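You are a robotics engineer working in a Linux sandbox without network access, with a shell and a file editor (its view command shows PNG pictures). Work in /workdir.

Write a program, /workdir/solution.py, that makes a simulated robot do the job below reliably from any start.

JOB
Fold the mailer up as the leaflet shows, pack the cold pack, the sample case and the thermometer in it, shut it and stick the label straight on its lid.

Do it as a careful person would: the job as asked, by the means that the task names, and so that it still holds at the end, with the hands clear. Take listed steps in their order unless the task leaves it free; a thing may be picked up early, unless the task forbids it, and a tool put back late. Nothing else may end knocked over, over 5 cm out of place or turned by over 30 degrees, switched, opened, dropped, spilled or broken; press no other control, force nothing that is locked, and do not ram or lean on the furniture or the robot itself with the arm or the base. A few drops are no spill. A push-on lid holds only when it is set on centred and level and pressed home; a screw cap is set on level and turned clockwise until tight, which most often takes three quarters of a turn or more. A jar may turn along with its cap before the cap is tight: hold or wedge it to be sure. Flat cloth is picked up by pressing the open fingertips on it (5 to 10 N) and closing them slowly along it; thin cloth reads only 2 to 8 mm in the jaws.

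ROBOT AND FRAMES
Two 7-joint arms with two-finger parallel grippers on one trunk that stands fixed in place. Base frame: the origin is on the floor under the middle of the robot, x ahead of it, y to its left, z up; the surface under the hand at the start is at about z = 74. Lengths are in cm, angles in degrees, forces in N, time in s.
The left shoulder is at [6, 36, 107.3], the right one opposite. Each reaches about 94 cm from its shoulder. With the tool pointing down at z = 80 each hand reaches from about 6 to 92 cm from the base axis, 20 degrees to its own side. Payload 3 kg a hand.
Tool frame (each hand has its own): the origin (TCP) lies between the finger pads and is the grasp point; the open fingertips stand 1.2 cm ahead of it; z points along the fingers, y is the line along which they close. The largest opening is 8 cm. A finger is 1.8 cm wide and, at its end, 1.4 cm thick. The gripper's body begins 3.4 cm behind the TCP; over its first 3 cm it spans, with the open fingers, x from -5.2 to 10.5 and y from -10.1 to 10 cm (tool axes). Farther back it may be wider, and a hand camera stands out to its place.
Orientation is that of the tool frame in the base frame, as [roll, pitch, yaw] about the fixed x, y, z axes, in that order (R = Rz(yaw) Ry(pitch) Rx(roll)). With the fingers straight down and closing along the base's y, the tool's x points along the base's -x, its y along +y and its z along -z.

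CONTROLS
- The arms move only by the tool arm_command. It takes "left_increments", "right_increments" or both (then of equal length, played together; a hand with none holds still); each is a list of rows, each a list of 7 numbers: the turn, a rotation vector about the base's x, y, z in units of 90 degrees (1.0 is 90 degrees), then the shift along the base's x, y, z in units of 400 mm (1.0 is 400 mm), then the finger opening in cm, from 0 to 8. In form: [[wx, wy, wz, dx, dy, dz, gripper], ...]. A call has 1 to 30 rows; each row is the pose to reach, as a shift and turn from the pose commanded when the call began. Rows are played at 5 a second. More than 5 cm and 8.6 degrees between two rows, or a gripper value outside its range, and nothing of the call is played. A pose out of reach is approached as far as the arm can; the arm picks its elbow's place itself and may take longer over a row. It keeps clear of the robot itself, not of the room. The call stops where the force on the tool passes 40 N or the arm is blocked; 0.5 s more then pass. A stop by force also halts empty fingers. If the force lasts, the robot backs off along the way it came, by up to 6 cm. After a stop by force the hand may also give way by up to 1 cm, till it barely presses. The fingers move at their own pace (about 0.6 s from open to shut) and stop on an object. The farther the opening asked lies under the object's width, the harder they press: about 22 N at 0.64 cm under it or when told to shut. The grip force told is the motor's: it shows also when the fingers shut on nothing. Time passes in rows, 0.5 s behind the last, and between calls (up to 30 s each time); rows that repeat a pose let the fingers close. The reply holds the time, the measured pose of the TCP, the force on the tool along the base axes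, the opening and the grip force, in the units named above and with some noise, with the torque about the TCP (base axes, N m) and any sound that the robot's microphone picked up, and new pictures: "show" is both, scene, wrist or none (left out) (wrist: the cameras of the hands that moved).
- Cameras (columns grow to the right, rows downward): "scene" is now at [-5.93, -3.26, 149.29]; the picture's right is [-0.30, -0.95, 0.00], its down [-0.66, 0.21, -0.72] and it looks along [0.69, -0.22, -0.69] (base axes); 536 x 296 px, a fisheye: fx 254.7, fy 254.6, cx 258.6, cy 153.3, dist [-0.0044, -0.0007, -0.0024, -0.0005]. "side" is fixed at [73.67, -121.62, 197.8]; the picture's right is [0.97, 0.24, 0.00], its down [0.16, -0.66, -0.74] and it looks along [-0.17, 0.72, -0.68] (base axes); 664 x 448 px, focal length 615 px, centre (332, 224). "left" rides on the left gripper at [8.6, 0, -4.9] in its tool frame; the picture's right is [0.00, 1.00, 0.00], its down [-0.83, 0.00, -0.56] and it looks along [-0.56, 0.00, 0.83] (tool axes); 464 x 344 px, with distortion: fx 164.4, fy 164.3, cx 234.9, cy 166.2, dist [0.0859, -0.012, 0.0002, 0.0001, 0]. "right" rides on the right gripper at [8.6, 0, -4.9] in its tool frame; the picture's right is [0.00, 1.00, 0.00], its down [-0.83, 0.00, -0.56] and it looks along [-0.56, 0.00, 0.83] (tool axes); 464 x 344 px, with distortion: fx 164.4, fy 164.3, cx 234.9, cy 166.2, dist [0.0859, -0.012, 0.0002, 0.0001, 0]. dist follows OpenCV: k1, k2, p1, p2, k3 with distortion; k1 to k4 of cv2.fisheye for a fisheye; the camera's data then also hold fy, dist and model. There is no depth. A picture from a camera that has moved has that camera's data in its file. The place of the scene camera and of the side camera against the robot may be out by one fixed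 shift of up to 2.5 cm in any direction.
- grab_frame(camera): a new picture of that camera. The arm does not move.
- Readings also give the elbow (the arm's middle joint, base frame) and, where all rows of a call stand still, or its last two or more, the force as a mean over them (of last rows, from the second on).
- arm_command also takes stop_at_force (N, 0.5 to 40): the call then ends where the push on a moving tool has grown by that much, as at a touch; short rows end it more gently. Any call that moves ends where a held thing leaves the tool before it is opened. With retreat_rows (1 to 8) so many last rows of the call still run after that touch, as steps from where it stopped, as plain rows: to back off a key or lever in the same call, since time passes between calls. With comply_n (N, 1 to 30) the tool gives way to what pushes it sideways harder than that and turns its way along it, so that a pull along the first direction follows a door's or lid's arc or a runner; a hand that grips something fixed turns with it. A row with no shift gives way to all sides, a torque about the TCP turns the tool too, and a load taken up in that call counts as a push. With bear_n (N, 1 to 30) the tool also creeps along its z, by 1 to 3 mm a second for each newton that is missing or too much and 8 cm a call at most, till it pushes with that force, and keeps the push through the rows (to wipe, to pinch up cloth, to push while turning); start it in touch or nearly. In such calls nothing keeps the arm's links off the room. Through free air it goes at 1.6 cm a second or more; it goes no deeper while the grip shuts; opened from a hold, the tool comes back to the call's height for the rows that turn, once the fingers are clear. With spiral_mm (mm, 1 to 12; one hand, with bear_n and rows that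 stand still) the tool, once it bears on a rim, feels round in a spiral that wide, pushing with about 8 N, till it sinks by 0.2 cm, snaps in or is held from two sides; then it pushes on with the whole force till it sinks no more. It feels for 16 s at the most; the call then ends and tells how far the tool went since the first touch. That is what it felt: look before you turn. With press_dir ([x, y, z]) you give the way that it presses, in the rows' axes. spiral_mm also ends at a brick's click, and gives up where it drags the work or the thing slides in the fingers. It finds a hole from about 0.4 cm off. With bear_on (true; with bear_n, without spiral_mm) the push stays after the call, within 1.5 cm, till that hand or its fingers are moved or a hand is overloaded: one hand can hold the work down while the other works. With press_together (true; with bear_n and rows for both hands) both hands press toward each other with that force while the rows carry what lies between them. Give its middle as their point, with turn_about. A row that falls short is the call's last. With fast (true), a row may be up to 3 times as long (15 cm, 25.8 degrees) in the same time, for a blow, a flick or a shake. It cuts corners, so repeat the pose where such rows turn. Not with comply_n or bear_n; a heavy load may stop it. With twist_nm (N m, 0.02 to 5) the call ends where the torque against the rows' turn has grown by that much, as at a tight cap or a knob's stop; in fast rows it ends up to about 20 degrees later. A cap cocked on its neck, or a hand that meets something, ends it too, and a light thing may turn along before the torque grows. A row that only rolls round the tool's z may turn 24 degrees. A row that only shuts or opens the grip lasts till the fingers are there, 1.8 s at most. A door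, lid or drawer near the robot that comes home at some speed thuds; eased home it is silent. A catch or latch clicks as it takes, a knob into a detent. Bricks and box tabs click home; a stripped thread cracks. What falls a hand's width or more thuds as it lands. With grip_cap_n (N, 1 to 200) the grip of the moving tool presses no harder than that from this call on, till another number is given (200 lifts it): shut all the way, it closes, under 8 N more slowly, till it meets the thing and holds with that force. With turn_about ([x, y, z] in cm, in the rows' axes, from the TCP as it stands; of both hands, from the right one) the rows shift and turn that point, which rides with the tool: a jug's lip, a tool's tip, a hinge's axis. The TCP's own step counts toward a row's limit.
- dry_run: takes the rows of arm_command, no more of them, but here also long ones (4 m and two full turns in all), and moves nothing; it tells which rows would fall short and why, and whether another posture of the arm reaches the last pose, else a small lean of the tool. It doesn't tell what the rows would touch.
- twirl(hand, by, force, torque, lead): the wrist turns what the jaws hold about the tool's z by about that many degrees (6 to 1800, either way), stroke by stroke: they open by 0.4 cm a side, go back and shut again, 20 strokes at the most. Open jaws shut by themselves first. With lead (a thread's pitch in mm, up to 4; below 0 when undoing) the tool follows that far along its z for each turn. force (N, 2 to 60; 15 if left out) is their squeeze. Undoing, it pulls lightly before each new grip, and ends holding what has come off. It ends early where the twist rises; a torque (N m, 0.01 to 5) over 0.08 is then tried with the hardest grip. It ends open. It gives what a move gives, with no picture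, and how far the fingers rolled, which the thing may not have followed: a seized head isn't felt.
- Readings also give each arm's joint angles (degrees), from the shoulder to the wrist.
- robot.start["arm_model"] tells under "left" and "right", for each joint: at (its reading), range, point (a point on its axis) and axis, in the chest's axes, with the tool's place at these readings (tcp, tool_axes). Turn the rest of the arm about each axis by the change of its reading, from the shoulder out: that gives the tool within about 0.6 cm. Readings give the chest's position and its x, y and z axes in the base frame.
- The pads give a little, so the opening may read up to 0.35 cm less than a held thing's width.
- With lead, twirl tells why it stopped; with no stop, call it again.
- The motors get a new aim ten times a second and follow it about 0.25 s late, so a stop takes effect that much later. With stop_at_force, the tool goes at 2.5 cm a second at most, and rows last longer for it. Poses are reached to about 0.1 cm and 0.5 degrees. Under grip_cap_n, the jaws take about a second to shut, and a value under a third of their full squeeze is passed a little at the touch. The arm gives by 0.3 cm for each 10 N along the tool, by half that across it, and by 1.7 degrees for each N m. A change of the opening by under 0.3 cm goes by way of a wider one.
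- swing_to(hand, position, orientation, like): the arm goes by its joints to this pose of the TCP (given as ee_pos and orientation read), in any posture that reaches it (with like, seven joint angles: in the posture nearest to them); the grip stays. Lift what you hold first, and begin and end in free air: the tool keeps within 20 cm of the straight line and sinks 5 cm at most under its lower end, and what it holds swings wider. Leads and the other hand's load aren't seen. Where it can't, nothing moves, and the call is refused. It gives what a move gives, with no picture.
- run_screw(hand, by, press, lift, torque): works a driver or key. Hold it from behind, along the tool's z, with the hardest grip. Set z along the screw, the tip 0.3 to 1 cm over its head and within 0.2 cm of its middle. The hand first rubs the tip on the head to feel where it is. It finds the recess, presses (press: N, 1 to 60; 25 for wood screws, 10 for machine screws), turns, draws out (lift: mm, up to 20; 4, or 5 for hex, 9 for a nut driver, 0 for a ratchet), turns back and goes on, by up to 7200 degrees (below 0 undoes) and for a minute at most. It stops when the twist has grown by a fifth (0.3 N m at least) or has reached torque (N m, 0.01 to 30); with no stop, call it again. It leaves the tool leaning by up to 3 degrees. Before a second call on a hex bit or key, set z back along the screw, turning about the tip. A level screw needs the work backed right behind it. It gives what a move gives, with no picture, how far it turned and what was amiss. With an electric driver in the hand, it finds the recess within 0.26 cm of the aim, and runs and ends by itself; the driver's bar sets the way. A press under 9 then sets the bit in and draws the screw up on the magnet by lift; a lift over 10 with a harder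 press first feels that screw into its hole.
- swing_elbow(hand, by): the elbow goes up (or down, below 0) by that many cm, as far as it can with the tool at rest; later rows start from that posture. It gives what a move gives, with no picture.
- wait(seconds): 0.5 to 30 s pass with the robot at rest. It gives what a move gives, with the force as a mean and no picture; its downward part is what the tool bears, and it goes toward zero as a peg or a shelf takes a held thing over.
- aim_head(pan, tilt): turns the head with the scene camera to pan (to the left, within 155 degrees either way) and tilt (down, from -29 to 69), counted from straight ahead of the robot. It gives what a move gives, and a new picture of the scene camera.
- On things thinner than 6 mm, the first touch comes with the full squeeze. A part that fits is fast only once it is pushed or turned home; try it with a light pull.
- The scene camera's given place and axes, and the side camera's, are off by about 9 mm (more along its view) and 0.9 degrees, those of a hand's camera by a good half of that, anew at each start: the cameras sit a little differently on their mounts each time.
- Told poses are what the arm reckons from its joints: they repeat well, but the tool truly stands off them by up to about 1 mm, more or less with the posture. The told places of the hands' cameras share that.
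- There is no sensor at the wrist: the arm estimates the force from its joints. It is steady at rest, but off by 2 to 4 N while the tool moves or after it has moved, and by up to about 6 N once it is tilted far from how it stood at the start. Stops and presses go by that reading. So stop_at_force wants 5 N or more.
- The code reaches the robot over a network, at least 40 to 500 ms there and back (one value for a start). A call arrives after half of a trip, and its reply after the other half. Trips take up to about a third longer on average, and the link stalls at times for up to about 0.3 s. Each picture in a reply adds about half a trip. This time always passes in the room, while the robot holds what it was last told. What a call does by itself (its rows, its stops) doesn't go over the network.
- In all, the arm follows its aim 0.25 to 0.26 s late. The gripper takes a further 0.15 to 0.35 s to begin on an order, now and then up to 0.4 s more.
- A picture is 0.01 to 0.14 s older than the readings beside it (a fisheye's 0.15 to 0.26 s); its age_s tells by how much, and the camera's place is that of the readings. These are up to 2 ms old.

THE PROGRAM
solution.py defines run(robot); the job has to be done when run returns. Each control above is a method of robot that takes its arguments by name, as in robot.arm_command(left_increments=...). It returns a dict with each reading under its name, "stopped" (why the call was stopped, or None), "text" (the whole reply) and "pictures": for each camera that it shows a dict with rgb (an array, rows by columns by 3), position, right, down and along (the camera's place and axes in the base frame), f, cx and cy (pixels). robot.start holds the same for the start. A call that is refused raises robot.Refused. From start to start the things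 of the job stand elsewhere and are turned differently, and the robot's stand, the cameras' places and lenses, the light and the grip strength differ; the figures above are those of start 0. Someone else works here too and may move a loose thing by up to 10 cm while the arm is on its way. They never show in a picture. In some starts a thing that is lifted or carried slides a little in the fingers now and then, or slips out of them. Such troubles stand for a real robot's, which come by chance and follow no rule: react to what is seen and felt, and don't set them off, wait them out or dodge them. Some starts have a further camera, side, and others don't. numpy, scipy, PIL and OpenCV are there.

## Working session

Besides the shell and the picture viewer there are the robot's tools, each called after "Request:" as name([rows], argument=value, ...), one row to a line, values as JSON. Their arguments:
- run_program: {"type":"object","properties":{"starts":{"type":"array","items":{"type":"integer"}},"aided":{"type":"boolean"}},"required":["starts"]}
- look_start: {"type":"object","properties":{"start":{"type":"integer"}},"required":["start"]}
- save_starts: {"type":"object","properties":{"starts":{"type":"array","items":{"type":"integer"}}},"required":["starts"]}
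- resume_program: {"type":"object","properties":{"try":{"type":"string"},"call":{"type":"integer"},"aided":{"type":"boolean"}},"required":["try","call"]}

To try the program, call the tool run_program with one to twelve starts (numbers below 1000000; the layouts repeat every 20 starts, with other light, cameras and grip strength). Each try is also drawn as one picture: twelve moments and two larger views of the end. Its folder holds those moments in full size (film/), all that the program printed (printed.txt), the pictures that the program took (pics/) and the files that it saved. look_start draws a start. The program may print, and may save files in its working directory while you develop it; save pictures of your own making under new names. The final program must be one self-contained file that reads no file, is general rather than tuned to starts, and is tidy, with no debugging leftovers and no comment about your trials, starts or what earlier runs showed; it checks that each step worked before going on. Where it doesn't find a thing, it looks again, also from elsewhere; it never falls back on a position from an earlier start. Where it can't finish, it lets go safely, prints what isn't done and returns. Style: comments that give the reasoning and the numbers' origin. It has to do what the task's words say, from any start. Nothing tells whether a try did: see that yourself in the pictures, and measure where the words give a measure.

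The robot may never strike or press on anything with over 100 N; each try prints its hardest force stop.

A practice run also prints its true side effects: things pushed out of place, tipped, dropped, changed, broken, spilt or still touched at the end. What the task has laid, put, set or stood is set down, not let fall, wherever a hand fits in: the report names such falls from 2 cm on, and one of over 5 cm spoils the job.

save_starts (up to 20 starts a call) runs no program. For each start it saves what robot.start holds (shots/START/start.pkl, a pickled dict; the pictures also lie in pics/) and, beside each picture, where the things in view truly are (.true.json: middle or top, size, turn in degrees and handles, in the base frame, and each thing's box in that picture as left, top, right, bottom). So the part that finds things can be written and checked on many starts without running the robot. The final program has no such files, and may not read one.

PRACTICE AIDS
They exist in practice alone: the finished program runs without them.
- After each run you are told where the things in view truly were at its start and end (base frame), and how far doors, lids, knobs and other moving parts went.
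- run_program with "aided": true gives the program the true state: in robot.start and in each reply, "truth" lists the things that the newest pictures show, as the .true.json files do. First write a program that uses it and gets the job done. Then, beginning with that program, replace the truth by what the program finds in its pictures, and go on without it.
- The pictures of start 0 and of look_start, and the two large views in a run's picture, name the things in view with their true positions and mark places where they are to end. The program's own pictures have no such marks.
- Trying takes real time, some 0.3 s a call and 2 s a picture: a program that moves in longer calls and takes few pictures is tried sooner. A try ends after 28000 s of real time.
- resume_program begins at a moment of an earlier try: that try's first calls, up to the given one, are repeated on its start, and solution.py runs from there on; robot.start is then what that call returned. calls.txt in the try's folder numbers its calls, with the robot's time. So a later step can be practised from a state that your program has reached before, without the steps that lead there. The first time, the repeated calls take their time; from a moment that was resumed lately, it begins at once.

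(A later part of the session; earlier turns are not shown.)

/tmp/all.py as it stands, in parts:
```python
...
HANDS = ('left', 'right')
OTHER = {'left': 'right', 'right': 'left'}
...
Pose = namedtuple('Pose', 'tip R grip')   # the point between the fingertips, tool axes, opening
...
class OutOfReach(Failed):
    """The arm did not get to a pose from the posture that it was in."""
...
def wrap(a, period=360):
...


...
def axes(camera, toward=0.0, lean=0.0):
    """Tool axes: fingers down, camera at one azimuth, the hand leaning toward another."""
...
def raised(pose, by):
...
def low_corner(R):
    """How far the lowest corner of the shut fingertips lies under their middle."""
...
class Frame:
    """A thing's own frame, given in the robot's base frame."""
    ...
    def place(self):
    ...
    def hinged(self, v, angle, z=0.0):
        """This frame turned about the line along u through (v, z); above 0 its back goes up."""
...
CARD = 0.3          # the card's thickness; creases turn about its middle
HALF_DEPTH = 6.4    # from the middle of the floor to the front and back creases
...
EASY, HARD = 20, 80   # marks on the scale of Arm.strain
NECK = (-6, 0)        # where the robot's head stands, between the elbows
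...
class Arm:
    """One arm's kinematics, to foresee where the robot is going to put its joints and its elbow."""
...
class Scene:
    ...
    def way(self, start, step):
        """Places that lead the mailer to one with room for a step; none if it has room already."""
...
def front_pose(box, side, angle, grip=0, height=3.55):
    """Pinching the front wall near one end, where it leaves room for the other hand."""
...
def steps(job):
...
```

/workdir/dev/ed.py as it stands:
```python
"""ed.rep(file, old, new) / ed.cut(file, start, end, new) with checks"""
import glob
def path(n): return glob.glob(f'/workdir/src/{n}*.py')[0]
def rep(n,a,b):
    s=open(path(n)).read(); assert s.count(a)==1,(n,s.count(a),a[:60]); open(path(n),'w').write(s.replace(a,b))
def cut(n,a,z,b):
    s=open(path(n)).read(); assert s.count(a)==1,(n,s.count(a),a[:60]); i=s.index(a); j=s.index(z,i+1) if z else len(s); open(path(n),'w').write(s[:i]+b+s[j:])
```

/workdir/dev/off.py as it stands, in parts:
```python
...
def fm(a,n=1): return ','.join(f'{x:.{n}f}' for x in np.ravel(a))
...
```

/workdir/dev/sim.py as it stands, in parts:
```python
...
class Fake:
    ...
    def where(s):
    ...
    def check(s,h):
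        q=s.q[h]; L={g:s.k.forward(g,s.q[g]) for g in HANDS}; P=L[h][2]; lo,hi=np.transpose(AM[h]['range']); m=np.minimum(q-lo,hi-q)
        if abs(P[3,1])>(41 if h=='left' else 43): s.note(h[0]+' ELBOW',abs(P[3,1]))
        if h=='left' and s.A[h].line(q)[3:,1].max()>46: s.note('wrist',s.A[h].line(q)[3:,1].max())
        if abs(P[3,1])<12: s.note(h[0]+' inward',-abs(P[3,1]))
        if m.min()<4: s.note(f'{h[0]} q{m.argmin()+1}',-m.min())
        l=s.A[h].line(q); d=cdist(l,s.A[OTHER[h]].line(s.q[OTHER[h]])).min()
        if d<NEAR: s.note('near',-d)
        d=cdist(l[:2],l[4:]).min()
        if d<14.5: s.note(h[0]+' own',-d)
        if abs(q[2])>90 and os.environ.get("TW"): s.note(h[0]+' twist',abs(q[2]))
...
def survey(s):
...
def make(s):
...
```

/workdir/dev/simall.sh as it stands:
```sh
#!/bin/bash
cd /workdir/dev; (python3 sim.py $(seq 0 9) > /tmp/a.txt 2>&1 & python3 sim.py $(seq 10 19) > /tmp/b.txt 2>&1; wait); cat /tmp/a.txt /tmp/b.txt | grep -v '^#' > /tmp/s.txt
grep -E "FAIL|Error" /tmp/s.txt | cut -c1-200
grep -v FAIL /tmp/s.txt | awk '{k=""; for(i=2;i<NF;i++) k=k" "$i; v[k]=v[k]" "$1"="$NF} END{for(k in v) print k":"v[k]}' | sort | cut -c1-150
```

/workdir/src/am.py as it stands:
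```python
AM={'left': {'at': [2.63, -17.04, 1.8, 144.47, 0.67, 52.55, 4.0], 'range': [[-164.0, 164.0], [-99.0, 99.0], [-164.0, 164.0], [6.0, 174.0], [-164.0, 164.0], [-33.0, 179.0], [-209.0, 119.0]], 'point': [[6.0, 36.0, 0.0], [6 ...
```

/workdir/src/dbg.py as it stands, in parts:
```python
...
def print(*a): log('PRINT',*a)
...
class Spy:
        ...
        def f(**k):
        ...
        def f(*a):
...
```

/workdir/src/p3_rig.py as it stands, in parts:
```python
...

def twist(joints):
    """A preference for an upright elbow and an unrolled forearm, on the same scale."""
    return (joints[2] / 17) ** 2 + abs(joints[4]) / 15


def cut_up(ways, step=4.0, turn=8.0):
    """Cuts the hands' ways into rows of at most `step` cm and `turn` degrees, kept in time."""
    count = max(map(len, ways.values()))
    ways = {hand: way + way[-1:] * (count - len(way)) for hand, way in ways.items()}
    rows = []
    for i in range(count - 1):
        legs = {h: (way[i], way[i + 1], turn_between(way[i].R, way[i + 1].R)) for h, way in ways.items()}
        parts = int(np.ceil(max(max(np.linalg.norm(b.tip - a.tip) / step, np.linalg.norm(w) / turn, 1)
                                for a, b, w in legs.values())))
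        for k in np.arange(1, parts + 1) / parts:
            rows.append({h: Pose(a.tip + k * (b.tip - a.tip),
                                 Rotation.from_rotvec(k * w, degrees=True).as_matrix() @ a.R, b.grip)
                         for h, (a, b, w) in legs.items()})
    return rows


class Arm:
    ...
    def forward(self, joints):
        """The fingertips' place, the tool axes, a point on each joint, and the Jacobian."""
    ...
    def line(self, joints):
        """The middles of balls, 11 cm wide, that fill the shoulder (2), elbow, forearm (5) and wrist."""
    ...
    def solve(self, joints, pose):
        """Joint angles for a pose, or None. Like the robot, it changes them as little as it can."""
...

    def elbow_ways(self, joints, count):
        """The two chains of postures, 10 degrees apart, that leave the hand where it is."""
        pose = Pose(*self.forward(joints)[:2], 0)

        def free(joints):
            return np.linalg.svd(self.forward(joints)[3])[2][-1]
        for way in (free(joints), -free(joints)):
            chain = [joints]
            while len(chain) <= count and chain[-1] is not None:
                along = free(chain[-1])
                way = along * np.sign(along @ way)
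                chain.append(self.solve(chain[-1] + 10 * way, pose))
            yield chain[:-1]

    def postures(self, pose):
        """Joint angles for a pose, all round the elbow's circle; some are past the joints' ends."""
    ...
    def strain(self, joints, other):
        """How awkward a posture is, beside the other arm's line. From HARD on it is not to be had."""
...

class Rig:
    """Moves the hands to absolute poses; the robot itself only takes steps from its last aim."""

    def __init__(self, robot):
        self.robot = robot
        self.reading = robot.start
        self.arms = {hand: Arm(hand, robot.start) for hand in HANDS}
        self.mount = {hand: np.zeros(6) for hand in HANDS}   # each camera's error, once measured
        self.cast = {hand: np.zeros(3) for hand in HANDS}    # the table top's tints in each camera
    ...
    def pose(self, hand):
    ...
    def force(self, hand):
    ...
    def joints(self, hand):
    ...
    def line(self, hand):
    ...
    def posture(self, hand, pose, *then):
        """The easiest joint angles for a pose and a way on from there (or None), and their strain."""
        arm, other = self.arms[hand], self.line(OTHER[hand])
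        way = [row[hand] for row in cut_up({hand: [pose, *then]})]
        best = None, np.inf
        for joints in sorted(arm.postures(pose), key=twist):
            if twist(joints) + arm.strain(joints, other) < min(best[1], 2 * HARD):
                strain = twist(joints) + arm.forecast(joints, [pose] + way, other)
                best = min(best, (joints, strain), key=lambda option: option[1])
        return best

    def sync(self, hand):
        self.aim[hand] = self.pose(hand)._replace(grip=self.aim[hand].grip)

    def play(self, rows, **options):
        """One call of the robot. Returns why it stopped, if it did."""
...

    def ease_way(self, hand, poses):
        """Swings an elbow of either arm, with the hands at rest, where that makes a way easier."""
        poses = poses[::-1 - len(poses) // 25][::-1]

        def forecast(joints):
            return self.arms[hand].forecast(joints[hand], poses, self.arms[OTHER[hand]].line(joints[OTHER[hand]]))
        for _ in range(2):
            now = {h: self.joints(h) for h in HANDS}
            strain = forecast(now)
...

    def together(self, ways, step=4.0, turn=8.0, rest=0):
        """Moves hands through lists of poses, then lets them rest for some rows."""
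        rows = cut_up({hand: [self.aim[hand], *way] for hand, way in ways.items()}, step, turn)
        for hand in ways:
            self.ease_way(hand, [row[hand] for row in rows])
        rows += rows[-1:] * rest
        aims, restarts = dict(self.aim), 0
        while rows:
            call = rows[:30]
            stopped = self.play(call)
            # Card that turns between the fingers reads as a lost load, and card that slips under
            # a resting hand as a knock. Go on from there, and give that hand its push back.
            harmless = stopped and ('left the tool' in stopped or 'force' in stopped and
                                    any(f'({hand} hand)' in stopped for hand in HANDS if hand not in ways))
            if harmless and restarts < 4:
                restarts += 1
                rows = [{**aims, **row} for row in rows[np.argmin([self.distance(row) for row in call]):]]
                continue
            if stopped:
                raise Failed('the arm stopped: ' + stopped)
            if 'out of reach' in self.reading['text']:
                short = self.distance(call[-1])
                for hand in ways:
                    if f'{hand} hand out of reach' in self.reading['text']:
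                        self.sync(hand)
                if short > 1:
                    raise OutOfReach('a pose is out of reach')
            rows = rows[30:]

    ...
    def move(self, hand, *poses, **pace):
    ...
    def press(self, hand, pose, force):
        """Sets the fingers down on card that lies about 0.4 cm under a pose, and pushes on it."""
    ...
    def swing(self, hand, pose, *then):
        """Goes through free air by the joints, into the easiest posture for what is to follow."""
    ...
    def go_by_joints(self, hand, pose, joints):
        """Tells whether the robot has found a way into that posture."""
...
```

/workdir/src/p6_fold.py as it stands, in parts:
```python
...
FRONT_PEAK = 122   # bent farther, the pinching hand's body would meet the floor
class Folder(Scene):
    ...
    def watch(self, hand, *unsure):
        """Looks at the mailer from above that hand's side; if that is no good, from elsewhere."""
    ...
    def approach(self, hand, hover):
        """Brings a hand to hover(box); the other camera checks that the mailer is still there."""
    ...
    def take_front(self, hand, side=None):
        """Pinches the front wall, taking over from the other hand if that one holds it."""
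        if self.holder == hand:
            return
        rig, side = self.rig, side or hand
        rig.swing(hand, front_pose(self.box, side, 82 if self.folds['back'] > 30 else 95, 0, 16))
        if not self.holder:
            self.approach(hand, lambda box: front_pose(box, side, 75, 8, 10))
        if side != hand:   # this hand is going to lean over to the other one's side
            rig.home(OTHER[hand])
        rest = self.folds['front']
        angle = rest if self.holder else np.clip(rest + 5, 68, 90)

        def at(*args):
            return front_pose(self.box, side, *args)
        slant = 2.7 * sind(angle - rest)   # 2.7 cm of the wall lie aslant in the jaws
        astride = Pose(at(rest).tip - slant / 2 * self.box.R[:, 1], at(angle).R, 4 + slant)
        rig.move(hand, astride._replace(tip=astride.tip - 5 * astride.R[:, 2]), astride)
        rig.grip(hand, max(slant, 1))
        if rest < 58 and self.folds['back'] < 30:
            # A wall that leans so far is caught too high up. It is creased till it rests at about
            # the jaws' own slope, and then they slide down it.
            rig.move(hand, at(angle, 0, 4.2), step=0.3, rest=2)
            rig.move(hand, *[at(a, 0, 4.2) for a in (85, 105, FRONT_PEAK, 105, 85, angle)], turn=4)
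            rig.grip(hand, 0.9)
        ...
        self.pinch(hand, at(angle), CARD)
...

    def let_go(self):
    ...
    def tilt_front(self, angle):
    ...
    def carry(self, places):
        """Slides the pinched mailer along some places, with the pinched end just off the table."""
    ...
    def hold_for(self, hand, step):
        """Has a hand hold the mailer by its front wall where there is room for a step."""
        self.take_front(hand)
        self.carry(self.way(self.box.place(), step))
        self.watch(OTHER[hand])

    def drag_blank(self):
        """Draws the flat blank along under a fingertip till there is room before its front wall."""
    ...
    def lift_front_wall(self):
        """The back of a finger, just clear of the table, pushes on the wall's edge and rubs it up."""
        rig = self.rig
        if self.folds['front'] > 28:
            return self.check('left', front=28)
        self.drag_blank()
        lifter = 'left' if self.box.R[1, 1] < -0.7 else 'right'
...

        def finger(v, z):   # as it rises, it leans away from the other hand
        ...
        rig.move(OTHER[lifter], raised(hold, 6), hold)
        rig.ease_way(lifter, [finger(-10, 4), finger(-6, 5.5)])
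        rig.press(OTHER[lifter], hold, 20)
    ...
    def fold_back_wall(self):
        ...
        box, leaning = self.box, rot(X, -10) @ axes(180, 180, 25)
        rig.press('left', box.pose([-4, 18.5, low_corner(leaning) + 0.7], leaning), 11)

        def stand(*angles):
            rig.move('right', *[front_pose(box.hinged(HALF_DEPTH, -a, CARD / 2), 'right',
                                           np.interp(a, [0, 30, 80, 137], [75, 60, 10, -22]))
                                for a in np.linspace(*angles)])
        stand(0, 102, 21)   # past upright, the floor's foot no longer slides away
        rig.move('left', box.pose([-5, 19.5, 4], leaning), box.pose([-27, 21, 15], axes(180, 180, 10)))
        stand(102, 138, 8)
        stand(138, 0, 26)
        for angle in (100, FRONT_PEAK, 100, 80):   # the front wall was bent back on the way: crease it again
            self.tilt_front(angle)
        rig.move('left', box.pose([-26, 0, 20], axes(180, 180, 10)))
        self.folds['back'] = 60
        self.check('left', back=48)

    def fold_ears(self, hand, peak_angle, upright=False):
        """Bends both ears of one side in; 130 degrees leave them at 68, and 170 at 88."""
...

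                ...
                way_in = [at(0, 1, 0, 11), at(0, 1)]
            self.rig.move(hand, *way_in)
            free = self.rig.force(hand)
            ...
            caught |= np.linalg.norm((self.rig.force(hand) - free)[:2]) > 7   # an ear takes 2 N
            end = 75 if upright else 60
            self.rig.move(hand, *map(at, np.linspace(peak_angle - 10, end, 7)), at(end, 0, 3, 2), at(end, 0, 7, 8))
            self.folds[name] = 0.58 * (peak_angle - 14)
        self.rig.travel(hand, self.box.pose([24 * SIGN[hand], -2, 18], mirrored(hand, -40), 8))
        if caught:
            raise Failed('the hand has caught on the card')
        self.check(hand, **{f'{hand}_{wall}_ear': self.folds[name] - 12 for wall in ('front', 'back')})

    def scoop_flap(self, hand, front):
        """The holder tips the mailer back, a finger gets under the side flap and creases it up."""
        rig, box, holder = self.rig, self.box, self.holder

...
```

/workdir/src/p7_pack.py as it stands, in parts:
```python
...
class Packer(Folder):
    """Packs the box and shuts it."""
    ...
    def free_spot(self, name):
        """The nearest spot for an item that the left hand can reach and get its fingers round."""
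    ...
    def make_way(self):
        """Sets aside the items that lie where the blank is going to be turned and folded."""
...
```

```bash
cd /workdir/dev; cat > fam.py <<'E'
from off import *
A={h:Arm(h,{'arm_model':AM,'chest position':[0,0,107.3]}) for h in HANDS}
far=np.array([[0,0,999.]])
def fam(h,pose,every=2):
    a=A[h]; seen=[]
    for q in a.postures(pose):
        if any(np.linalg.norm(q-s)<10*every for s in seen): continue
        seen.append(q)
    for q in sorted(seen,key=lambda q:q[4]):
        l=a.line(q); play=np.minimum(q-a.low,a.high-q)
        if play.min()>-3 and abs(l[2,1])<50: print('   ',fm(q,0),'E',fm(l[2],0),'own %.0f'%cdist(l[:2],l[4:]).min(),'S %.0f'%a.strain(q,far))
if __name__=='__main__':
    box=Frame(36,-3,-90)
    for ang,ht in ((68,3.5),(85,3.5),(75,10)):
        print(ang,ht); fam('right',front_pose(box,'right',ang,0,ht),4)
E
python3 fam.py; python3 - <<'E'
import sys; sys.path.insert(0,'/workdir/dev')
from sim import *
for s in range(20):
    r,j=make(s); p=j.box.place(); out=[f'{s} e{j.edge} '+fm(p,0)]
    for st in('back wall','left flap','right ears','left roll','right flap','box'):
        w=j.way(p,st); p=w[-1] if w else p; out.append(fm(p[:2],0))
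    print(*out,'| label',fm(j.label.place(),0))
E
```

```text
68 3.5
    69,14,-21,153,-139,9,96 E 14,-23,136 own 24 S 0
    34,13,10,155,-131,14,81 E 18,-26,136 own 25 S 0
    -1,16,42,158,-126,22,70 E 21,-31,136 own 21 S 0
    -32,33,67,161,-122,38,54 E 27,-40,132 own 16 S 20
    159,66,-63,161,122,38,-103 E -20,-18,117 own 21 S 4
    139,42,-56,156,130,15,-129 E -8,-15,128 own 21 S 47
    120,30,-48,150,152,5,-165 E 1,-15,132 own 22 S 31
85 3.5
    47,20,-9,142,-144,-11,94 E 20,-23,134 own 31 S 0
    58,18,-26,156,-87,-12,31 E 18,-24,135 own 21 S 0
    88,29,-54,154,-86,-26,37 E 13,-17,133 own 19 S 3
    54,15,-19,163,-55,-10,0 E 17,-25,136 own 20 S 1
    45,13,-3,168,-19,-10,-29 E 17,-26,136 own 21 S 3
    33,13,18,168,15,-10,-56 E 17,-26,136 own 23 S 3
    26,16,32,164,51,-10,-85 E 18,-25,136 own 24 S 1
    -4,36,63,154,85,-30,-126 E 28,-30,131 own 27 S 26
    23,19,38,156,86,-12,-118 E 19,-25,135 own 28 S 0
    56,15,7,155,93,-2,-121 E 14,-22,136 own 31 S 0
    92,17,-27,156,94,6,-118 E 9,-20,135 own 27 S 0
    125,28,-58,157,98,22,-114 E 1,-17,133 own 26 S 21
    145,57,-72,159,105,50,-107 E -13,-14,122 own 24 S 44
    32,20,29,148,116,-10,-149 E 19,-23,135 own 30 S 0
    157,91,-72,161,116,81,-97 E -20,-17,104 own 23 S 8
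    36,21,19,142,148,-11,-186 E 19,-23,134 own 31 S 0
75 10
    121,13,-77,152,-138,-12,96 E 8,-24,138 own 21 S 0
    131,17,-91,159,-108,-14,62 E 6,-24,138 own 15 S 3
    45,-3,-8,166,-87,3,33 E 11,-32,139 own 17 S 2
    10,-4,28,166,-85,1,32 E 11,-31,139 own 15 S 9
    -23,-8,61,168,-78,-4,27 E 9,-29,139 own 11 S 120
    -18,-11,63,174,-43,-7,-2 E 6,-28,139 own 10 S 303
    -6,-10,62,177,-4,-7,-30 E 5,-29,139 own 13 S 379
    -5,-7,72,175,35,-7,-58 E 5,-28,139 own 16 S 189
    -21,-7,95,170,67,-6,-84 E 5,-27,139 own 18 S 5
    -2,14,75,162,91,-25,-115 E 16,-28,137 own 22 S 2
    -16,-34,96,166,93,20,-99 E -9,-23,133 own 20 S 2
    31,5,43,161,100,-16,-121 E 11,-27,138 own 25 S 0
    -10,-69,98,168,102,53,-93 E -22,-23,118 own 19 S 3
    64,5,9,159,109,-13,-129 E 9,-26,138 own 27 S 0
    90,6,-20,154,129,-12,-152 E 9,-25,138 own 24 S 0
    102,9,-38,149,158,-11,-186 E 9,-24,138 own 23 S 3
0 e29 50,4,162 44,-3 48,-3 48,6 47,-1 46,7 48,-3 | label 50,-37,-69
1 e22 40,-2,-118 37,-3 48,-3 48,6 48,1 43,4 48,-3 | label 51,-34,-114
2 e36 53,-2,-90 46,-1 46,-1 48,10 48,-3 48,8 48,-3 | label 60,-30,-124
3 e21 53,-7,91 36,-3 48,-3 47,2 48,-3 50,5 48,-3 | label 35,-35,-125
4 e22 38,-4,-112 37,-3 48,-3 48,4 48,-3 47,1 47,1 | label 57,-38,-80
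5 e22 37,-1,-85 37,-1 48,0 48,16 48,0 48,14 48,-2 | label 61,-25,-81
6 e37 52,-4,-109 48,-3 48,-3 48,6 48,-3 48,4 48,-3 | label 64,-34,-110
7 e22 34,-4,-101 37,-3 48,-3 48,2 48,2 48,9 48,-3 | label 35,-35,-88
8 e22 38,-4,-78 37,-3 47,-2 44,14 47,-2 47,12 48,-3 | label 60,-28,-61
9 e34 52,-3,-85 48,-3 48,-3 48,-1 48,-1 48,3 48,-3 | label 50,-41,-92
10 e24 38,-3,-74 39,-3 48,-3 48,5 48,0 48,9 48,-3 | label 48,-35,-103
11 e22 38,6,-60 37,-3 48,-3 48,2 48,-3 49,3 48,-3 | label 32,-35,-129
12 e21 39,4,-113 36,-3 48,-3 47,10 48,-3 46,7 48,-3 | label 62,-31,-80
13 e29 44,6,-85 44,-3 48,-3 48,1 48,1 48,5 48,-3 | label 48,-39,-97
14 e32 48,1,-91 47,-3 47,-3 48,5 47,-1 48,8 48,-3 | label 47,-37,-74
15 e28 43,4,-105 43,-2 48,-2 48,6 48,1 48,10 48,-3 | label 48,-34,-84
16 e21 38,-1,-99 36,-1 48,-3 47,5 48,-3 50,6 48,-3 | label 32,-32,-129
17 e32 48,-1,-70 47,-3 47,-3 48,3 48,-3 47,4 48,-3 | label 54,-39,-79
18 e24 40,3,-88 39,-3 48,-3 48,13 48,-3 48,11 48,-3 | label 60,-27,-114
19 e33 50,7,-84 44,0 48,0 48,16 48,0 48,14 48,-2 | label 62,-24,-95
```

```bash
cd /workdir/dev; cat > e.py <<'E'
from ed import *
cut('p3','    def ease_way(','    def together(','''    def prepare(self, hand, *way, bother=4):
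        """Swings an elbow of either arm, with the hands at rest, if that eases a way enough."""
        poses = [row[hand] for row in cut_up({hand: [self.aim[hand], *way]})]
        poses = poses[::-1 - len(poses) // 30][::-1]

        def forecast(joints):
            return self.arms[hand].forecast(joints[hand], poses, self.arms[OTHER[hand]].line(joints[OTHER[hand]]))
        for _ in range(2):
            now = {h: self.joints(h) for h in HANDS}
            strain = forecast(now)
            if strain + twist(now[hand]) < 1.2 * bother:
                break
            plans = [(strain, strain, hand, [])]
            for h, arm in self.arms.items():
                other = self.line(OTHER[h])
                for chain in arm.elbow_ways(now[h], 23):
                    for end in range(2, len(chain), 2):
                        there = arm.strain(chain[end], other)
                        if there > max(HARD / 2, arm.strain(now[h], other)):
                            break
                        strain = max(there, forecast({**now, h: chain[end]}))
                        cost = strain + bother * (1 + end / 10) + twist(chain[end]) - twist(now[h])
                        plans.append((cost, strain, h, chain[1:end + 1]))
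            _, strain, h, postures = min(plans, key=lambda plan: plan[0])
            if not postures or not all(self.go_by_joints(h, self.aim[h], joints) for joints in postures):
                break
        return strain

''')
rep('p3','''        for hand in ways:
            self.ease_way(hand, [row[hand] for row in rows])
''','''        for hand, way in ways.items():
            if self.prepare(hand, *way, bother=25) > 2 * HARD:
                raise OutOfReach('the arm cannot go that way')
''')
rep('p3','abs(joints[4]) / 15','(joints[4] / 30) ** 2')
rep('p6','rig.ease_way(lifter, [finger(-10, 4), finger(-6, 5.5)])','rig.prepare(lifter, finger(-10, 4), finger(-5.5, 5.5))')
cut('p6','''        rig.swing(hand, front_pose(self.box, side, 82''','''        if side != hand:''','''
        def at(*args):
            return front_pose(self.box, side, *args)
        rig.swing(hand, at(82, 0, 16), at(75, 0, 10), at(68), at(90 if self.holder else FRONT_PEAK), at(68))
        if not self.holder:
            self.approach(hand, lambda box: front_pose(box, side, 80, 8, 10))
''')
rep('p6','''90)

        def at(*args):
            return front_pose(self.box, side, *args)
        slant''','''90)
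        slant''')
rep('p6','''        self.carry(self.way(self.box.place(), step))
        self.watch(OTHER[hand])
''','''        self.carry(self.way(self.box.place(), step))
        self.rig.prepare(hand, front_pose(self.box, hand, 90), front_pose(self.box, hand, 70))
        self.watch(OTHER[hand])
''')
cut('p6','''        rig.press('left', box.pose([-4, 18.5''','''        rig.move('left', box.pose([-26, 0, 20]''','''
        def stand(*angles):
            return [front_pose(box.hinged(HALF_DEPTH, -a, CARD / 2), 'right',
                               np.interp(a, [0, 30, 80, 137], [75, 60, 10, -22])) for a in np.linspace(*angles)]
        hold = box.pose([-4, 18.5, low_corner(leaning) + 0.7], leaning)
        rig.move('left', raised(hold, 6), hold)
        rig.prepare('right', *stand(0, 138, 15), *stand(138, 0, 15))
        rig.press('left', hold, 11)
        rig.move('right', *stand(0, 102, 21))   # past upright, the floor's foot no longer slides away
        rig.move('left', box.pose([-5, 19.5, 4], leaning), box.pose([-27, 21, 15], axes(180, 180, 10)))
        rig.move('right', *stand(102, 138, 8))
        rig.move('right', *stand(138, 0, 26))
        for angle in (100, FRONT_PEAK, 100, 80):   # the front wall was bent back on the way: crease it again
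            self.tilt_front(angle)
''')
cut('p6','''            self.rig.move(hand, *way_in)''','''            self.folds[name] = 0.58''','''            end = 75 if upright else 60
            push = [at(angle) for angle in np.linspace(55 * upright, peak_angle, 18)]
            way_out = [*map(at, np.linspace(peak_angle - 10, end, 7)), at(end, 0, 3, 2), at(end, 0, 7, 8)]
            self.rig.move(hand, way_in[0])
            self.rig.prepare(hand, *way_in, *push, *way_out)
            self.rig.move(hand, *way_in)
            free = self.rig.force(hand)
            self.rig.move(hand, *push, step=1)
            caught |= np.linalg.norm((self.rig.force(hand) - free)[:2]) > 7   # an ear takes 2 N
            self.rig.move(hand, *way_out)
''')
E
python3 e.py; time SH=1 ./simall.sh
```

```text
1 FAIL fold the left ears the arm cannot go that way fold_left_ears:1413 fold_ears:1345 move:637 together:606
3 FAIL fold the left ears the arm cannot go that way fold_left_ears:1413 fold_ears:1345 move:637 together:606
4 FAIL fold the left ears the arm cannot go that way fold_left_ears:1413 fold_ears:1345 move:637 together:606
5 FAIL make room for the blank the arm cannot go that way make_way:1579 pick:1533 draw_out:1525 shift:640 move:637 together:606
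7 FAIL fold the left ears the arm cannot go that way fold_left_ears:1413 fold_ears:1345 move:637 together:606
8 FAIL fold the left ears the arm cannot go that way fold_left_ears:1413 fold_ears:1345 move:637 together:606
10 FAIL fold the left ears the arm cannot go that way fold_left_ears:1413 fold_ears:1345 move:637 together:606
11 FAIL fold the left ears the arm cannot go that way fold_left_ears:1413 fold_ears:1345 move:637 together:606
16 FAIL fold the left ears the arm cannot go that way fold_left_ears:1413 fold_ears:1345 move:637 together:606
 bend_right_ears:1421 hold_for:1211 shift: 9=20 18=20
 bend_right_ears:1421 take_front:1172 shift: 0=40 2=40 6=40 9=60 12=60 13=40 14=60 15=40 17=40 18=40 19=60
 bend_right_ears:1422 fold_ears:1342 shift: 9=40 13=40 17=20 19=160
 bend_right_ears:1422 tilt_front:1192 l q6: 18=3.2 19=1.6
 fold_back_wall:1298 take_front:1172 shift: 0=40
 fold_back_wall:1298 take_front:1178 l inward: 0=11.1
 fold_back_wall:1299 carry:1204 l inward: 0=11.2 3=9.5
 fold_back_wall:1299 carry:1204 shift: 0=139 3=100
 fold_back_wall:1300 let_go:1187 l inward: 3=11.5
 fold_back_wall:1300 let_go:1187 shift: 3=80
 fold_back_wall:1300 let_go:1188 shift: 3=20
 fold_back_wall:1300 let_go:1189 l q6: 0=3.7 3=3.0
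 fold_back_wall:1300 let_go:1189 shift: 3=20
 fold_back_wall:1303 approach:1141 r q4: 7=3.9
 fold_back_wall:1303 carry:1204 r q4: 11=2.8
 fold_back_wall:1303 carry:1204 r q6: 11=1.9 18=4.0
 fold_back_wall:1303 carry:1204 shift: 0=79 11=80 17=20
 fold_back_wall:1303 hold_for:1211 r q6: 18=3.2
 fold_back_wall:1303 hold_for:1211 shift: 3=20 4=20 6=80 7=60 8=40 10=40 12=40 16=20 18=40 19=20
 fold_back_wall:1303 take_front:1163 r q4: 7=3.3
 fold_back_wall:1303 take_front:1172 r jump: 18=55.9
 fold_back_wall:1303 take_front:1172 r q6: 11=1.9 17=3.8
 fold_back_wall:1303 take_front:1172 shift: 1=60
 fold_back_wall:1303 take_front:1173 shift: 3=60 4=40 8=60 10=60 16=40
 fold_back_wall:1303 take_front:1177 r q6: 11=2.5
 fold_back_wall:1303 take_front:1178 r inward: 1=11.9 8=6.0 10=5.5 16=11.4 18=11.6
 fold_back_wall:1303 take_front:1178 shift: 1=20 4=40 8=20 10=20 16=40
 fold_back_wall:1303 take_front:1179 r inward: 18=11.6
 fold_back_wall:1303 take_front:1179 shift: 4=40 16=40 18=80
 fold_back_wall:1303 take_front:1180 shift: 1=40
 fold_back_wall:1311 shift: 0=100 1=60 3=80 4=80 7=80 8=60 10=60 12=40 13=20 14=20 15=100 16=80 17=20
 fold_back_wall:1313 r inward: 10=10.8
 fold_back_wall:1313 r jump: 11=59.4 12=64.4
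 fold_back_wall:1313 r q4: 11=3.8
 fold_back_wall:1313 shift: 0=40 15=40
 fold_back_wall:1314 near: 10=12.9
 fold_back_wall:1315 r inward: 1=11.8 8=11.5 10=10.6
 fold_back_wall:1315 shift: 12=59
 fold_back_wall:1316 r inward: 1=11.9 8=11.5 10=10.7
 fold_back_wall:1316 r jump: 0=47.8
 fold_back_wall:1316 r q4: 12=3.9
 fold_back_wall:1316 shift: 12=60
 fold_back_wall:1318 tilt_front:1192 r inward: 4=11.9 7=10.5 8=11.8 10=10.2
 fold_back_wall:1318 tilt_front:1192 shift: 0=60 1=40 7=20 8=40 10=40 15=60 18=40
 fold_back_wall:1319 l q4: 16=4.0
 fold_back_wall:1319 shift: 11=40 12=40 18=20
 fold_left_ears:1412 carry:1204 r inward: 3=11.1 4=10.3 16=11.1
 fold_left_ears:1412 hold_for:1211 r inward: 3=11.2 4=10.5 16=11.2
 fold_left_ears:1412 hold_for:1211 shift: 0=40 2=20 3=20 4=40 7=20 8=20 10=20 11=20 15=40 16=20 18=20
 fold_left_ears:1413 fold_ears:1341 near: 3=12.9 4=12.9 7=12.9 10=12.9 11=12.9 16=12.9
 fold_left_ears:1413 fold_ears:1342 near: 1=12.9 3=12.8 4=12.8 7=12.8 10=12.8 11=12.9 16=12.9
 fold_left_ears:1413 fold_ears:1342 r inward: 1=11.7
 fold_left_ears:1413 fold_ears:1342 r q3: 4=3.4 7=3.6 10=3.6
 fold_left_ears:1413 fold_ears:1342 shift: 0=40 1=140 2=40 3=140 4=160 6=20 7=160 8=140 9=20 10=160 11=140 12=40 13=40 14=20 15=40 16=140 17=20 18=40 
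 fold_left_ears:1413 fold_ears:1345 r q5: 8=3.4
 fold_left_ears:1413 fold_ears:1345 shift: 8=20
 fold_left_ears:1413 tilt_front:1192 r inward: 1=11.6 3=12.0 16=11.9
 fold_right_ears:1439 hold_for:1211 shift: 0=100 2=80 6=60 9=60 12=80 13=80 14=80 15=100 17=60 18=100
 fold_right_ears:1440 fold_ears:1342 shift: 0=20 2=40 6=40 9=40 12=40 13=40 14=40 15=20 17=40 18=120 19=199
 fold_right_ears:1440 fold_ears:1345 r inward: 19=11.3
 lay_label:1778 peel_label:1734 r own: 14=14.0
 lay_label:1778 peel_label:1734 r q4: 15=2.3
 lay_label:1778 peel_label:1735 r own: 14=13.4
 lay_label:1778 peel_label:1735 r q4: 15=3.0
 lift_front_wall:1240 approach:1141 r jump: 7=53.6 8=47.5
 lift_front_wall:1276 near: 3=12.7
 lift_front_wall:1276 shift: 3=100
 lift_front_wall:1277 near: 3=11.8
 lift_front_wall:1277 shift: 0=60 1=100 2=80 3=20 4=100 6=80 7=120 8=159 9=80 10=179 12=100 13=20 14=100 15=80 16=120 17=119 18=119 19=80
 lift_front_wall:1278 near: 3=11.6
 lift_front_wall:1278 shift: 12=20 19=20
 lift_front_wall:1282 near: 3=11.4
 lift_front_wall:1282 shift: 3=59
 lift_front_wall:1283 near: 3=12.5 12=12.1 15=12.6 19=12.2
 lift_front_wall:1285 near: 3=13.0
 lift_front_wall:1285 shift: 8=60
 lift_front_wall:1286 near: 3=12.2
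 lift_front_wall:1286 shift: 1=20 14=20 15=20 16=20 18=40
 lift_front_wall:1290 shift: 3=20
 lock_left_side:1426 carry:1204 l q6: 19=2.5
 lock_right_side:1447 hold_for:1211 shift: 19=120
 lock_right_side:1449 roll_flap:1381 near: 18=12.7
 lock_right_side:1449 roll_flap:1381 shift: 15=20 19=180
 lock_right_side:1449 roll_flap:1384 near: 18=13.0
 lock_right_side:1449 roll_flap:1397 near: 18=12.6
 lock_right_side:1449 roll_flap:1404 near: 18=13.0
 pack:1612 draw_out:1525 shift: 12=20
 pack:1612 leave_table:1514 shift: 18=20
 pack:1612 reach_item:1503 shift: 18=279
 pack:1618 approach:1141 shift: 18=99
 raise_left_flap:1416 hold_for:1211 shift: 6=20 12=20 13=20 19=20
 raise_right_flap:1443 hold_for:1211 shift: 19=160
 raise_right_flap:1444 scoop_flap:1368 shift: 19=120
real	3m52.682s
user	6m56.485s
sys	0m0.397s
```

```bash
cd /workdir/dev; cat > e.py <<'E'
from ed import *
rep('p6','''        self.rig.prepare(hand, front_pose(self.box, hand, 90), front_pose(self.box, hand, 70))
''','''        rig, tilts = self.rig, [front_pose(self.box, hand, angle) for angle in (90, 70)]
        rig.prepare(hand, *tilts)
        if twist(rig.joints(hand)) > rig.posture(hand, *tilts)[1] + 9:   # a flipped wrist needs a new grip
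            self.let_go()
            self.take_front(hand)
''')
rep('p6','''        self.take_front(hand)
        self.carry(self.way(self.box.place(), step))
        rig, tilts = self.rig, [''','''        rig = self.rig
        self.take_front(hand)
        self.carry(self.way(self.box.place(), step))
        tilts = [''')
E
python3 e.py; sed -i "s/if abs(P\[3,1\])<12: s.note(h\[0\]+' inward',-abs(P\[3,1\]))/if np.hypot(P[3,0]+6,P[3,1])<18: s.note(h[0]+' neck',-np.hypot(P[3,0]+6,P[3,1]))/" sim.py
cat > v.py <<'E'
from sim import *
r,j=make(5)
print({n:fm(f.place(),0) for n,f in j.items.items()})
_d=Packer.draw_out
def d(s,n):
    print('draw',n,fm(s.items[n].place(),0),'to',s.free_spot(n)); _d(s,n)
Packer.draw_out=d
j.survey()
try: j.make_way()
except Failed as e: print(e,fm(r.q['left'],0),j.rig.aim['left'])
E
python3 v.py; (python3 sim.py 1 3 4 7 > /tmp/a.txt & python3 sim.py 8 10 11 16 >/tmp/b.txt; wait); cat /tmp/a.txt /tmp/b.txt | cut -c1-150
```

```text
{'cold pack': '48,36,-144', 'sample case': '34,32,-101', 'thermometer': '58,29,-161'}
draw sample case 34,32,-101 to [73. 32. 74.]
the arm cannot go that way 10,17,-3,149,6,44,-179 Pose(tip=array([36.68710932, 31.62757301, 76.3375    ]), R=array([[ 0.8660254,  0.       , -0.5      ],
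       [ 0.       , -1.       ,  0.       ],
       [-0.5      ,  0.       , -0.8660254]]), grip=0)
1 FAIL fold the left ears the arm cannot go that way fold_left_ears:1418 fold_ears:1350 move:637 together:606
# 1 calls 181 16s
1 fold_back_wall:1308 take_front:1178 r neck 13.6
1 fold_back_wall:1308 take_front:1180 r neck 16.9
1 fold_back_wall:1308 let_go:1189 r q4 2.4
1 fold_back_wall:1308 take_front:1172 r neck 14.6
1 fold_back_wall:1308 take_front:1173 r neck 14.6
1 fold_back_wall:1318 r neck 12.4
1 fold_back_wall:1319 near 12.8
1 fold_back_wall:1320 r neck 17.2
1 fold_back_wall:1321 r neck 13.3
1 fold_back_wall:1323 tilt_front:1192 r neck 10.9
1 fold_left_ears:1417 carry:1204 r neck 16.4
1 fold_left_ears:1417 hold_for:1213 r neck 16.6
3 FAIL fold the left ears the arm cannot go that way fold_left_ears:1418 fold_ears:1350 move:637 together:606
# 3 calls 250 22s
3 lift_front_wall:1281 near 12.7
3 lift_front_wall:1282 near 11.8
3 lift_front_wall:1283 near 11.6
3 lift_front_wall:1287 near 11.4
3 lift_front_wall:1288 near 12.5
3 lift_front_wall:1290 near 13.0
3 lift_front_wall:1291 near 12.2
3 fold_back_wall:1304 carry:1204 l neck 14.9
3 fold_back_wall:1305 let_go:1187 l neck 14.9
3 fold_back_wall:1305 let_go:1189 l q6 3.0
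3 fold_back_wall:1308 take_front:1172 r neck 15.3
3 fold_back_wall:1308 take_front:1173 r neck 15.4
3 fold_back_wall:1308 let_go:1188 r q4 3.0
3 fold_back_wall:1308 let_go:1189 r q4 3.1
3 fold_back_wall:1316 r neck 17.2
3 fold_back_wall:1318 r neck 16.4
3 fold_back_wall:1321 r neck 15.5
3 fold_back_wall:1323 tilt_front:1192 r neck 14.5
4 FAIL fold the left ears the arm cannot go that way fold_left_ears:1418 fold_ears:1350 move:637 together:606
# 4 calls 186 16s
4 fold_back_wall:1308 take_front:1172 r neck 14.6
4 fold_back_wall:1308 take_front:1173 r neck 14.6
4 fold_back_wall:1308 take_front:1178 r neck 15.3
4 fold_back_wall:1308 take_front:1179 r neck 16.4
4 fold_back_wall:1308 let_go:1188 r q4 3.6
4 fold_back_wall:1308 let_go:1189 r q4 3.6
4 fold_back_wall:1318 r neck 12.4
4 fold_back_wall:1319 near 12.8
4 fold_back_wall:1320 r neck 17.2
4 fold_back_wall:1321 r neck 13.3
4 fold_back_wall:1323 tilt_front:1192 r neck 10.9
4 fold_left_ears:1417 carry:1204 r neck 16.4
4 fold_left_ears:1417 hold_for:1213 r neck 16.6
7 FAIL fold the left ears the arm cannot go that way fold_left_ears:1418 fold_ears:1350 move:637 together:606
# 7 calls 184 15s
7 lift_front_wall:1245 approach:1141 r jump 53.6
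7 fold_back_wall:1308 take_front:1163 r q4 3.3
7 fold_back_wall:1308 approach:1141 r q4 3.9
7 fold_back_wall:1308 take_front:1178 r neck 17.4
7 fold_back_wall:1308 carry:1204 r neck 17.7
7 fold_back_wall:1308 hold_for:1213 r neck 17.9
7 fold_back_wall:1308 let_go:1188 r q4 3.2
7 fold_back_wall:1308 let_go:1189 r q4 3.3
7 fold_back_wall:1308 take_front:1172 r neck 14.6
7 fold_back_wall:1308 take_front:1173 r neck 14.6
7 fold_back_wall:1318 r neck 12.4
7 fold_back_wall:1319 near 12.8
7 fold_back_wall:1320 r neck 17.2
7 fold_back_wall:1321 r neck 13.3
7 fold_back_wall:1323 tilt_front:1192 r neck 10.9
7 fold_left_ears:1417 carry:1204 r neck 16.4
7 fold_left_ears:1417 hold_for:1213 r neck 16.6
8 FAIL fold the left ears the arm cannot go that way fold_left_ears:1418 fold_ears:1350 move:637 together:606
# 8 calls 216 21s
8 lift_front_wall:1245 approach:1141 r jump 47.5
8 fold_back_wall:1308 take_front:1172 r neck 13.7
8 fold_back_wall:1308 take_front:1173 r neck 13.7
8 fold_back_wall:1308 take_front:1178 r neck 8.4
8 fold_back_wall:1308 carry:1204 r neck 17.5
8 fold_back_wall:1308 let_go:1189 r q4 2.3
8 fold_back_wall:1318 r neck 12.4
8 fold_back_wall:1319 near 12.8
8 fold_back_wall:1320 r neck 17.2
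8 fold_back_wall:1321 r neck 13.3
8 fold_back_wall:1323 tilt_front:1192 r neck 10.9
8 fold_left_ears:1417 carry:1204 r neck 16.0
8 fold_left_ears:1417 hold_for:1213 r neck 16.3
10 FAIL fold the left ears the arm cannot go that way fold_left_ears:1418 fold_ears:1350 move:637 together:606
# 10 calls 177 16s
10 fold_back_wall:1308 take_front:1172 r neck 13.1
10 fold_back_wall:1308 take_front:1173 r neck 13.0
10 fold_back_wall:1308 take_front:1178 r neck 7.9
10 fold_back_wall:1308 carry:1204 r neck 16.4
10 fold_back_wall:1308 hold_for:1213 r neck 17.3
10 fold_back_wall:1308 let_go:1189 r q4 3.0
10 fold_back_wall:1308 take_front:1163 r q4 3.5
10 fold_back_wall:1318 r neck 15.6
11 FAIL fold the left ears the arm cannot go that way fold_left_ears:1418 fold_ears:1350 move:637 together:606
# 11 calls 144 12s
11 fold_back_wall:1308 take_front:1172 r q6 1.9
11 fold_back_wall:1308 take_front:1177 r q6 2.5
11 fold_back_wall:1308 carry:1204 r q6 1.9
11 fold_back_wall:1308 carry:1204 r q4 2.8
11 fold_back_wall:1318 r q4 3.8
11 fold_back_wall:1318 r jump 59.4
16 FAIL fold the left ears the arm cannot go that way fold_left_ears:1418 fold_ears:1350 move:637 together:606
# 16 calls 194 18s
16 fold_back_wall:1308 take_front:1172 r neck 15.2
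16 fold_back_wall:1308 take_front:1173 r neck 15.2
16 fold_back_wall:1308 take_front:1178 r neck 14.7
16 fold_back_wall:1308 take_front:1179 r neck 16.1
16 fold_back_wall:1308 let_go:1189 r q4 3.2
16 fold_back_wall:1308 take_front:1163 r q4 3.7
16 fold_back_wall:1316 r neck 17.2
16 fold_back_wall:1318 r neck 15.8
16 fold_back_wall:1321 r neck 15.5
16 fold_back_wall:1323 tilt_front:1192 r neck 13.8
```

```bash
cd /workdir/dev; cat > jt.py <<'E'
"""jt.py layout step hand: joint trace in the stand-in"""
from sim import *
s=int(sys.argv[1]); S=list(map(int,sys.argv[2].split(','))); h=sys.argv[3]
r,j=make(s); out=[]
_r=r.read
def read(*a):
    x=_r(*a)
    if on:
        w=r.where(); e=(w,r.q[h].copy(),r.A[h].line(r.q[h])[2],r.A[h].strain(r.q[h],r.A[OTHER[h]].line(r.q[OTHER[h]])))
        if not out or abs(out[-1][1]-e[1]).max()>float(os.environ.get('D',14)): out.append(e)
    return x
r.read=read
for i,(name,step,*a) in enumerate(steps(j)[:S[-1]+1]):
    on=i in S
    try: step(*a)
    except Failed as e: print('FAIL',name,e); break
for w,q,E,st in out: print(w,fm(q,0),'E',fm(E,0),'S%.0f'%st)
E
D=25 python3 jt.py 4 3,4 right
```

```text
FAIL fold the left ears the arm cannot go that way
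fold_back_wall:1308 take_front:1163 -5,-45,76,164,65,40,-56 E -14,-26,131 S1
fold_back_wall:1308 take_front:1172 -35,-48,127,154,99,14,-68 E -12,-15,125 S32
fold_back_wall:1308 take_front:1177 -19,-71,115,157,102,39,-63 E -21,-19,114 S0
fold_back_wall:1308 take_front:1178 -38,-43,120,156,98,19,-76 E -9,-15,128 S39
fold_back_wall:1308 take_front:1179 -19,-70,115,157,102,39,-63 E -21,-19,115 S0
fold_back_wall:1308 carry:1204 -18,-76,117,162,123,47,-98 E -22,-19,111 S0
fold_back_wall:1308 let_go:1189 78,-5,-3,158,123,-23,-144 E 8,-31,140 S1
fold_back_wall:1308 take_front:1163 -2,-40,67,168,65,36,-84 E -12,-28,134 S3
fold_back_wall:1308 take_front:1172 -44,-39,122,156,120,19,-124 E -6,-15,129 S49
fold_back_wall:1308 take_front:1173 -24,-68,114,161,118,46,-103 E -19,-17,116 S6
fold_back_wall:1318 -70,-48,94,132,64,72,-103 E 5,-11,128 S53
fold_back_wall:1320 -103,-55,113,105,60,90,-101 E 19,-11,123 S0
fold_back_wall:1321 -32,-57,113,159,114,38,-110 E -14,-15,122 S30
fold_back_wall:1323 tilt_front:1192 -52,-51,107,152,88,60,-108 E -4,-11,125 S96
fold_back_wall:1323 tilt_front:1192 -86,-36,124,140,63,67,-101 E 11,-13,130 S3
fold_back_wall:1323 tilt_front:1192 -67,-28,119,153,75,38,-104 E 5,-16,133 S10
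fold_back_wall:1323 tilt_front:1192 -57,-30,125,156,106,17,-121 E 1,-16,132 S26
fold_left_ears:1417 hold_for:1213 -84,-31,134,145,91,18,-122 E 10,-14,131 S5
fold_left_ears:1417 let_go:1188 -71,-16,119,154,66,13,-103 E 9,-22,136 S0
fold_left_ears:1417 let_go:1189 -29,-20,74,157,51,24,-90 E 2,-25,138 S0
fold_left_ears:1417 take_front:1163 77,-10,-42,159,-15,18,-43 E 12,-37,139 S0
fold_left_ears:1417 approach:1141 79,7,-35,158,32,5,-77 E 13,-27,138 S0
fold_left_ears:1417 take_front:1172 61,20,-15,148,62,8,-104 E 17,-21,134 S0
fold_left_ears:1418 tilt_front:1192 79,28,-28,137,135,1,-170 E 14,-16,132 S0
fold_left_ears:1418 fold_ears:1347 66,26,-20,133,157,-3,-198 E 17,-18,132 S3
```

```bash
cd /workdir/dev; cat > e.py <<'E'
from ed import *
cut('p3','def twist(joints):','def cut_up(','')
cut('p3','    def elbow_ways(','class Rig:','''    def elbow_way(self, joints, sign, count):
        """A chain of postures, 10 degrees apart, that leave the hand where it is."""
        pose, way = Pose(*self.forward(joints)[:2], 0), None
        for _ in range(count):
            free = np.linalg.svd(self.forward(joints)[3])[2][-1]
            way = free * (sign if way is None else np.sign(free @ way))
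            joints = self.solve(joints + 10 * way, pose)
            if joints is None:
                return
            yield joints

    def postures(self, pose):
        """Joint angles for a pose, all round the elbow's circle; some are past the joints' ends."""
        middle = (self.low + self.high) / 2
        for forearm, wrist in ((0, 55), (150, -10)):   # close to the shoulder, the wrist has to flip over
            first = self.solve(np.array([20, 10, 0, 125, forearm, wrist, -45.]), pose)
            if first is not None:
                for joints in (first, *self.elbow_way(first, 1, 25), *self.elbow_way(first, -1, 25)):
                    yield wrap(joints - middle) + middle

    def strain(self, joints, other):
        """How awkward a posture is, beside the other arm's line. From HARD on it is not to be had."""
        line, play = self.line(joints), np.minimum(joints - self.low, self.high - joints)
        # Each margin is 0 at its limit and 1 where it begins to matter. The room's wall stands
        # 17.5 cm beside the left shoulder, and an elbow bulges by 11.
        margins = np.r_[(play - 1) / 6, (abs(self.shoulder[1]) + 6.5 - abs(line[2, 1])) / 5,
                        np.hypot(*line[2, :2] - NECK) / 12 - 1, (cdist(line, other).min() - 11) / 4,
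                        (cdist(line[:2], line[4:]).min() - 12) / 4]
        twist = (joints[2] / 25) ** 2 + (joints[4] / 30) ** 2   # of the upper arm and of the forearm
        return HARD * np.sum(np.maximum(0, 1 - margins) ** 2) + twist

    def relief(self, joints, other, worth):
        """The postures that lead to a nearby easier one, if that takes off enough strain."""
        strain = self.strain(joints, other)
        options = [(strain - worth, [])]
        for sign in (1, -1) if strain > worth else ():
            chain = []
            for posture in self.elbow_way(joints, sign, 12):
                chain, there = chain + [posture], self.strain(posture, other)
                if there > strain + 3:
                    break
                options.append((there + 0.4 * len(chain), chain))
        return min(options, key=lambda option: option[0])[1]

    def forecast(self, joints, poses, other):
        """The worst strain on a way, with the elbow swung as the need arises."""
        worst = 0
        for pose in poses:
            joints = self.solve(joints, pose)
            if joints is None or worst > 2 * HARD:
                return np.inf
            joints = [joints, *self.relief(joints, other, EASY)][-1]
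            worst = max(worst, self.strain(joints, other))
        return worst


''')
cut('p3','''        best = None, np.inf
        for joints in sorted''','    def sync(','''        kinds = []
        for joints in sorted(arm.postures(pose), key=lambda joints: arm.strain(joints, other)):
            if len(kinds) < 1 + 3 * bool(then) and all(np.linalg.norm(joints - kind) > 80 for kind in kinds):
                kinds.append(joints)
        return min(((joints, arm.forecast(joints, [pose] + way, other) + k) for k, joints in enumerate(kinds)),
                   key=lambda option: option[1], default=(None, np.inf))

''')
cut('p3','    def prepare(','    def together(','''    def next_leg(self, rows, worth):
        """Eases the arms' postures, and tells how many rows can be played before they need it again.

        Left to itself, a wrist that is pushed toward its shoulder swivels round like a castor,
        into the other arm, and an elbow wanders out to the wall.
        """
        for count in range(min(len(rows), 30)):
            for _ in range(1 if count else 12):
                if not count:
                    joints = {hand: self.joints(hand) for hand in HANDS}
                for hand, pose in rows[count].items():
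                    joints[hand] = self.arms[hand].solve(joints[hand], pose)
                    if joints[hand] is None:
                        raise OutOfReach('a pose is out of reach')
        return count

''')
E
echo
```

```text
(no output)
```

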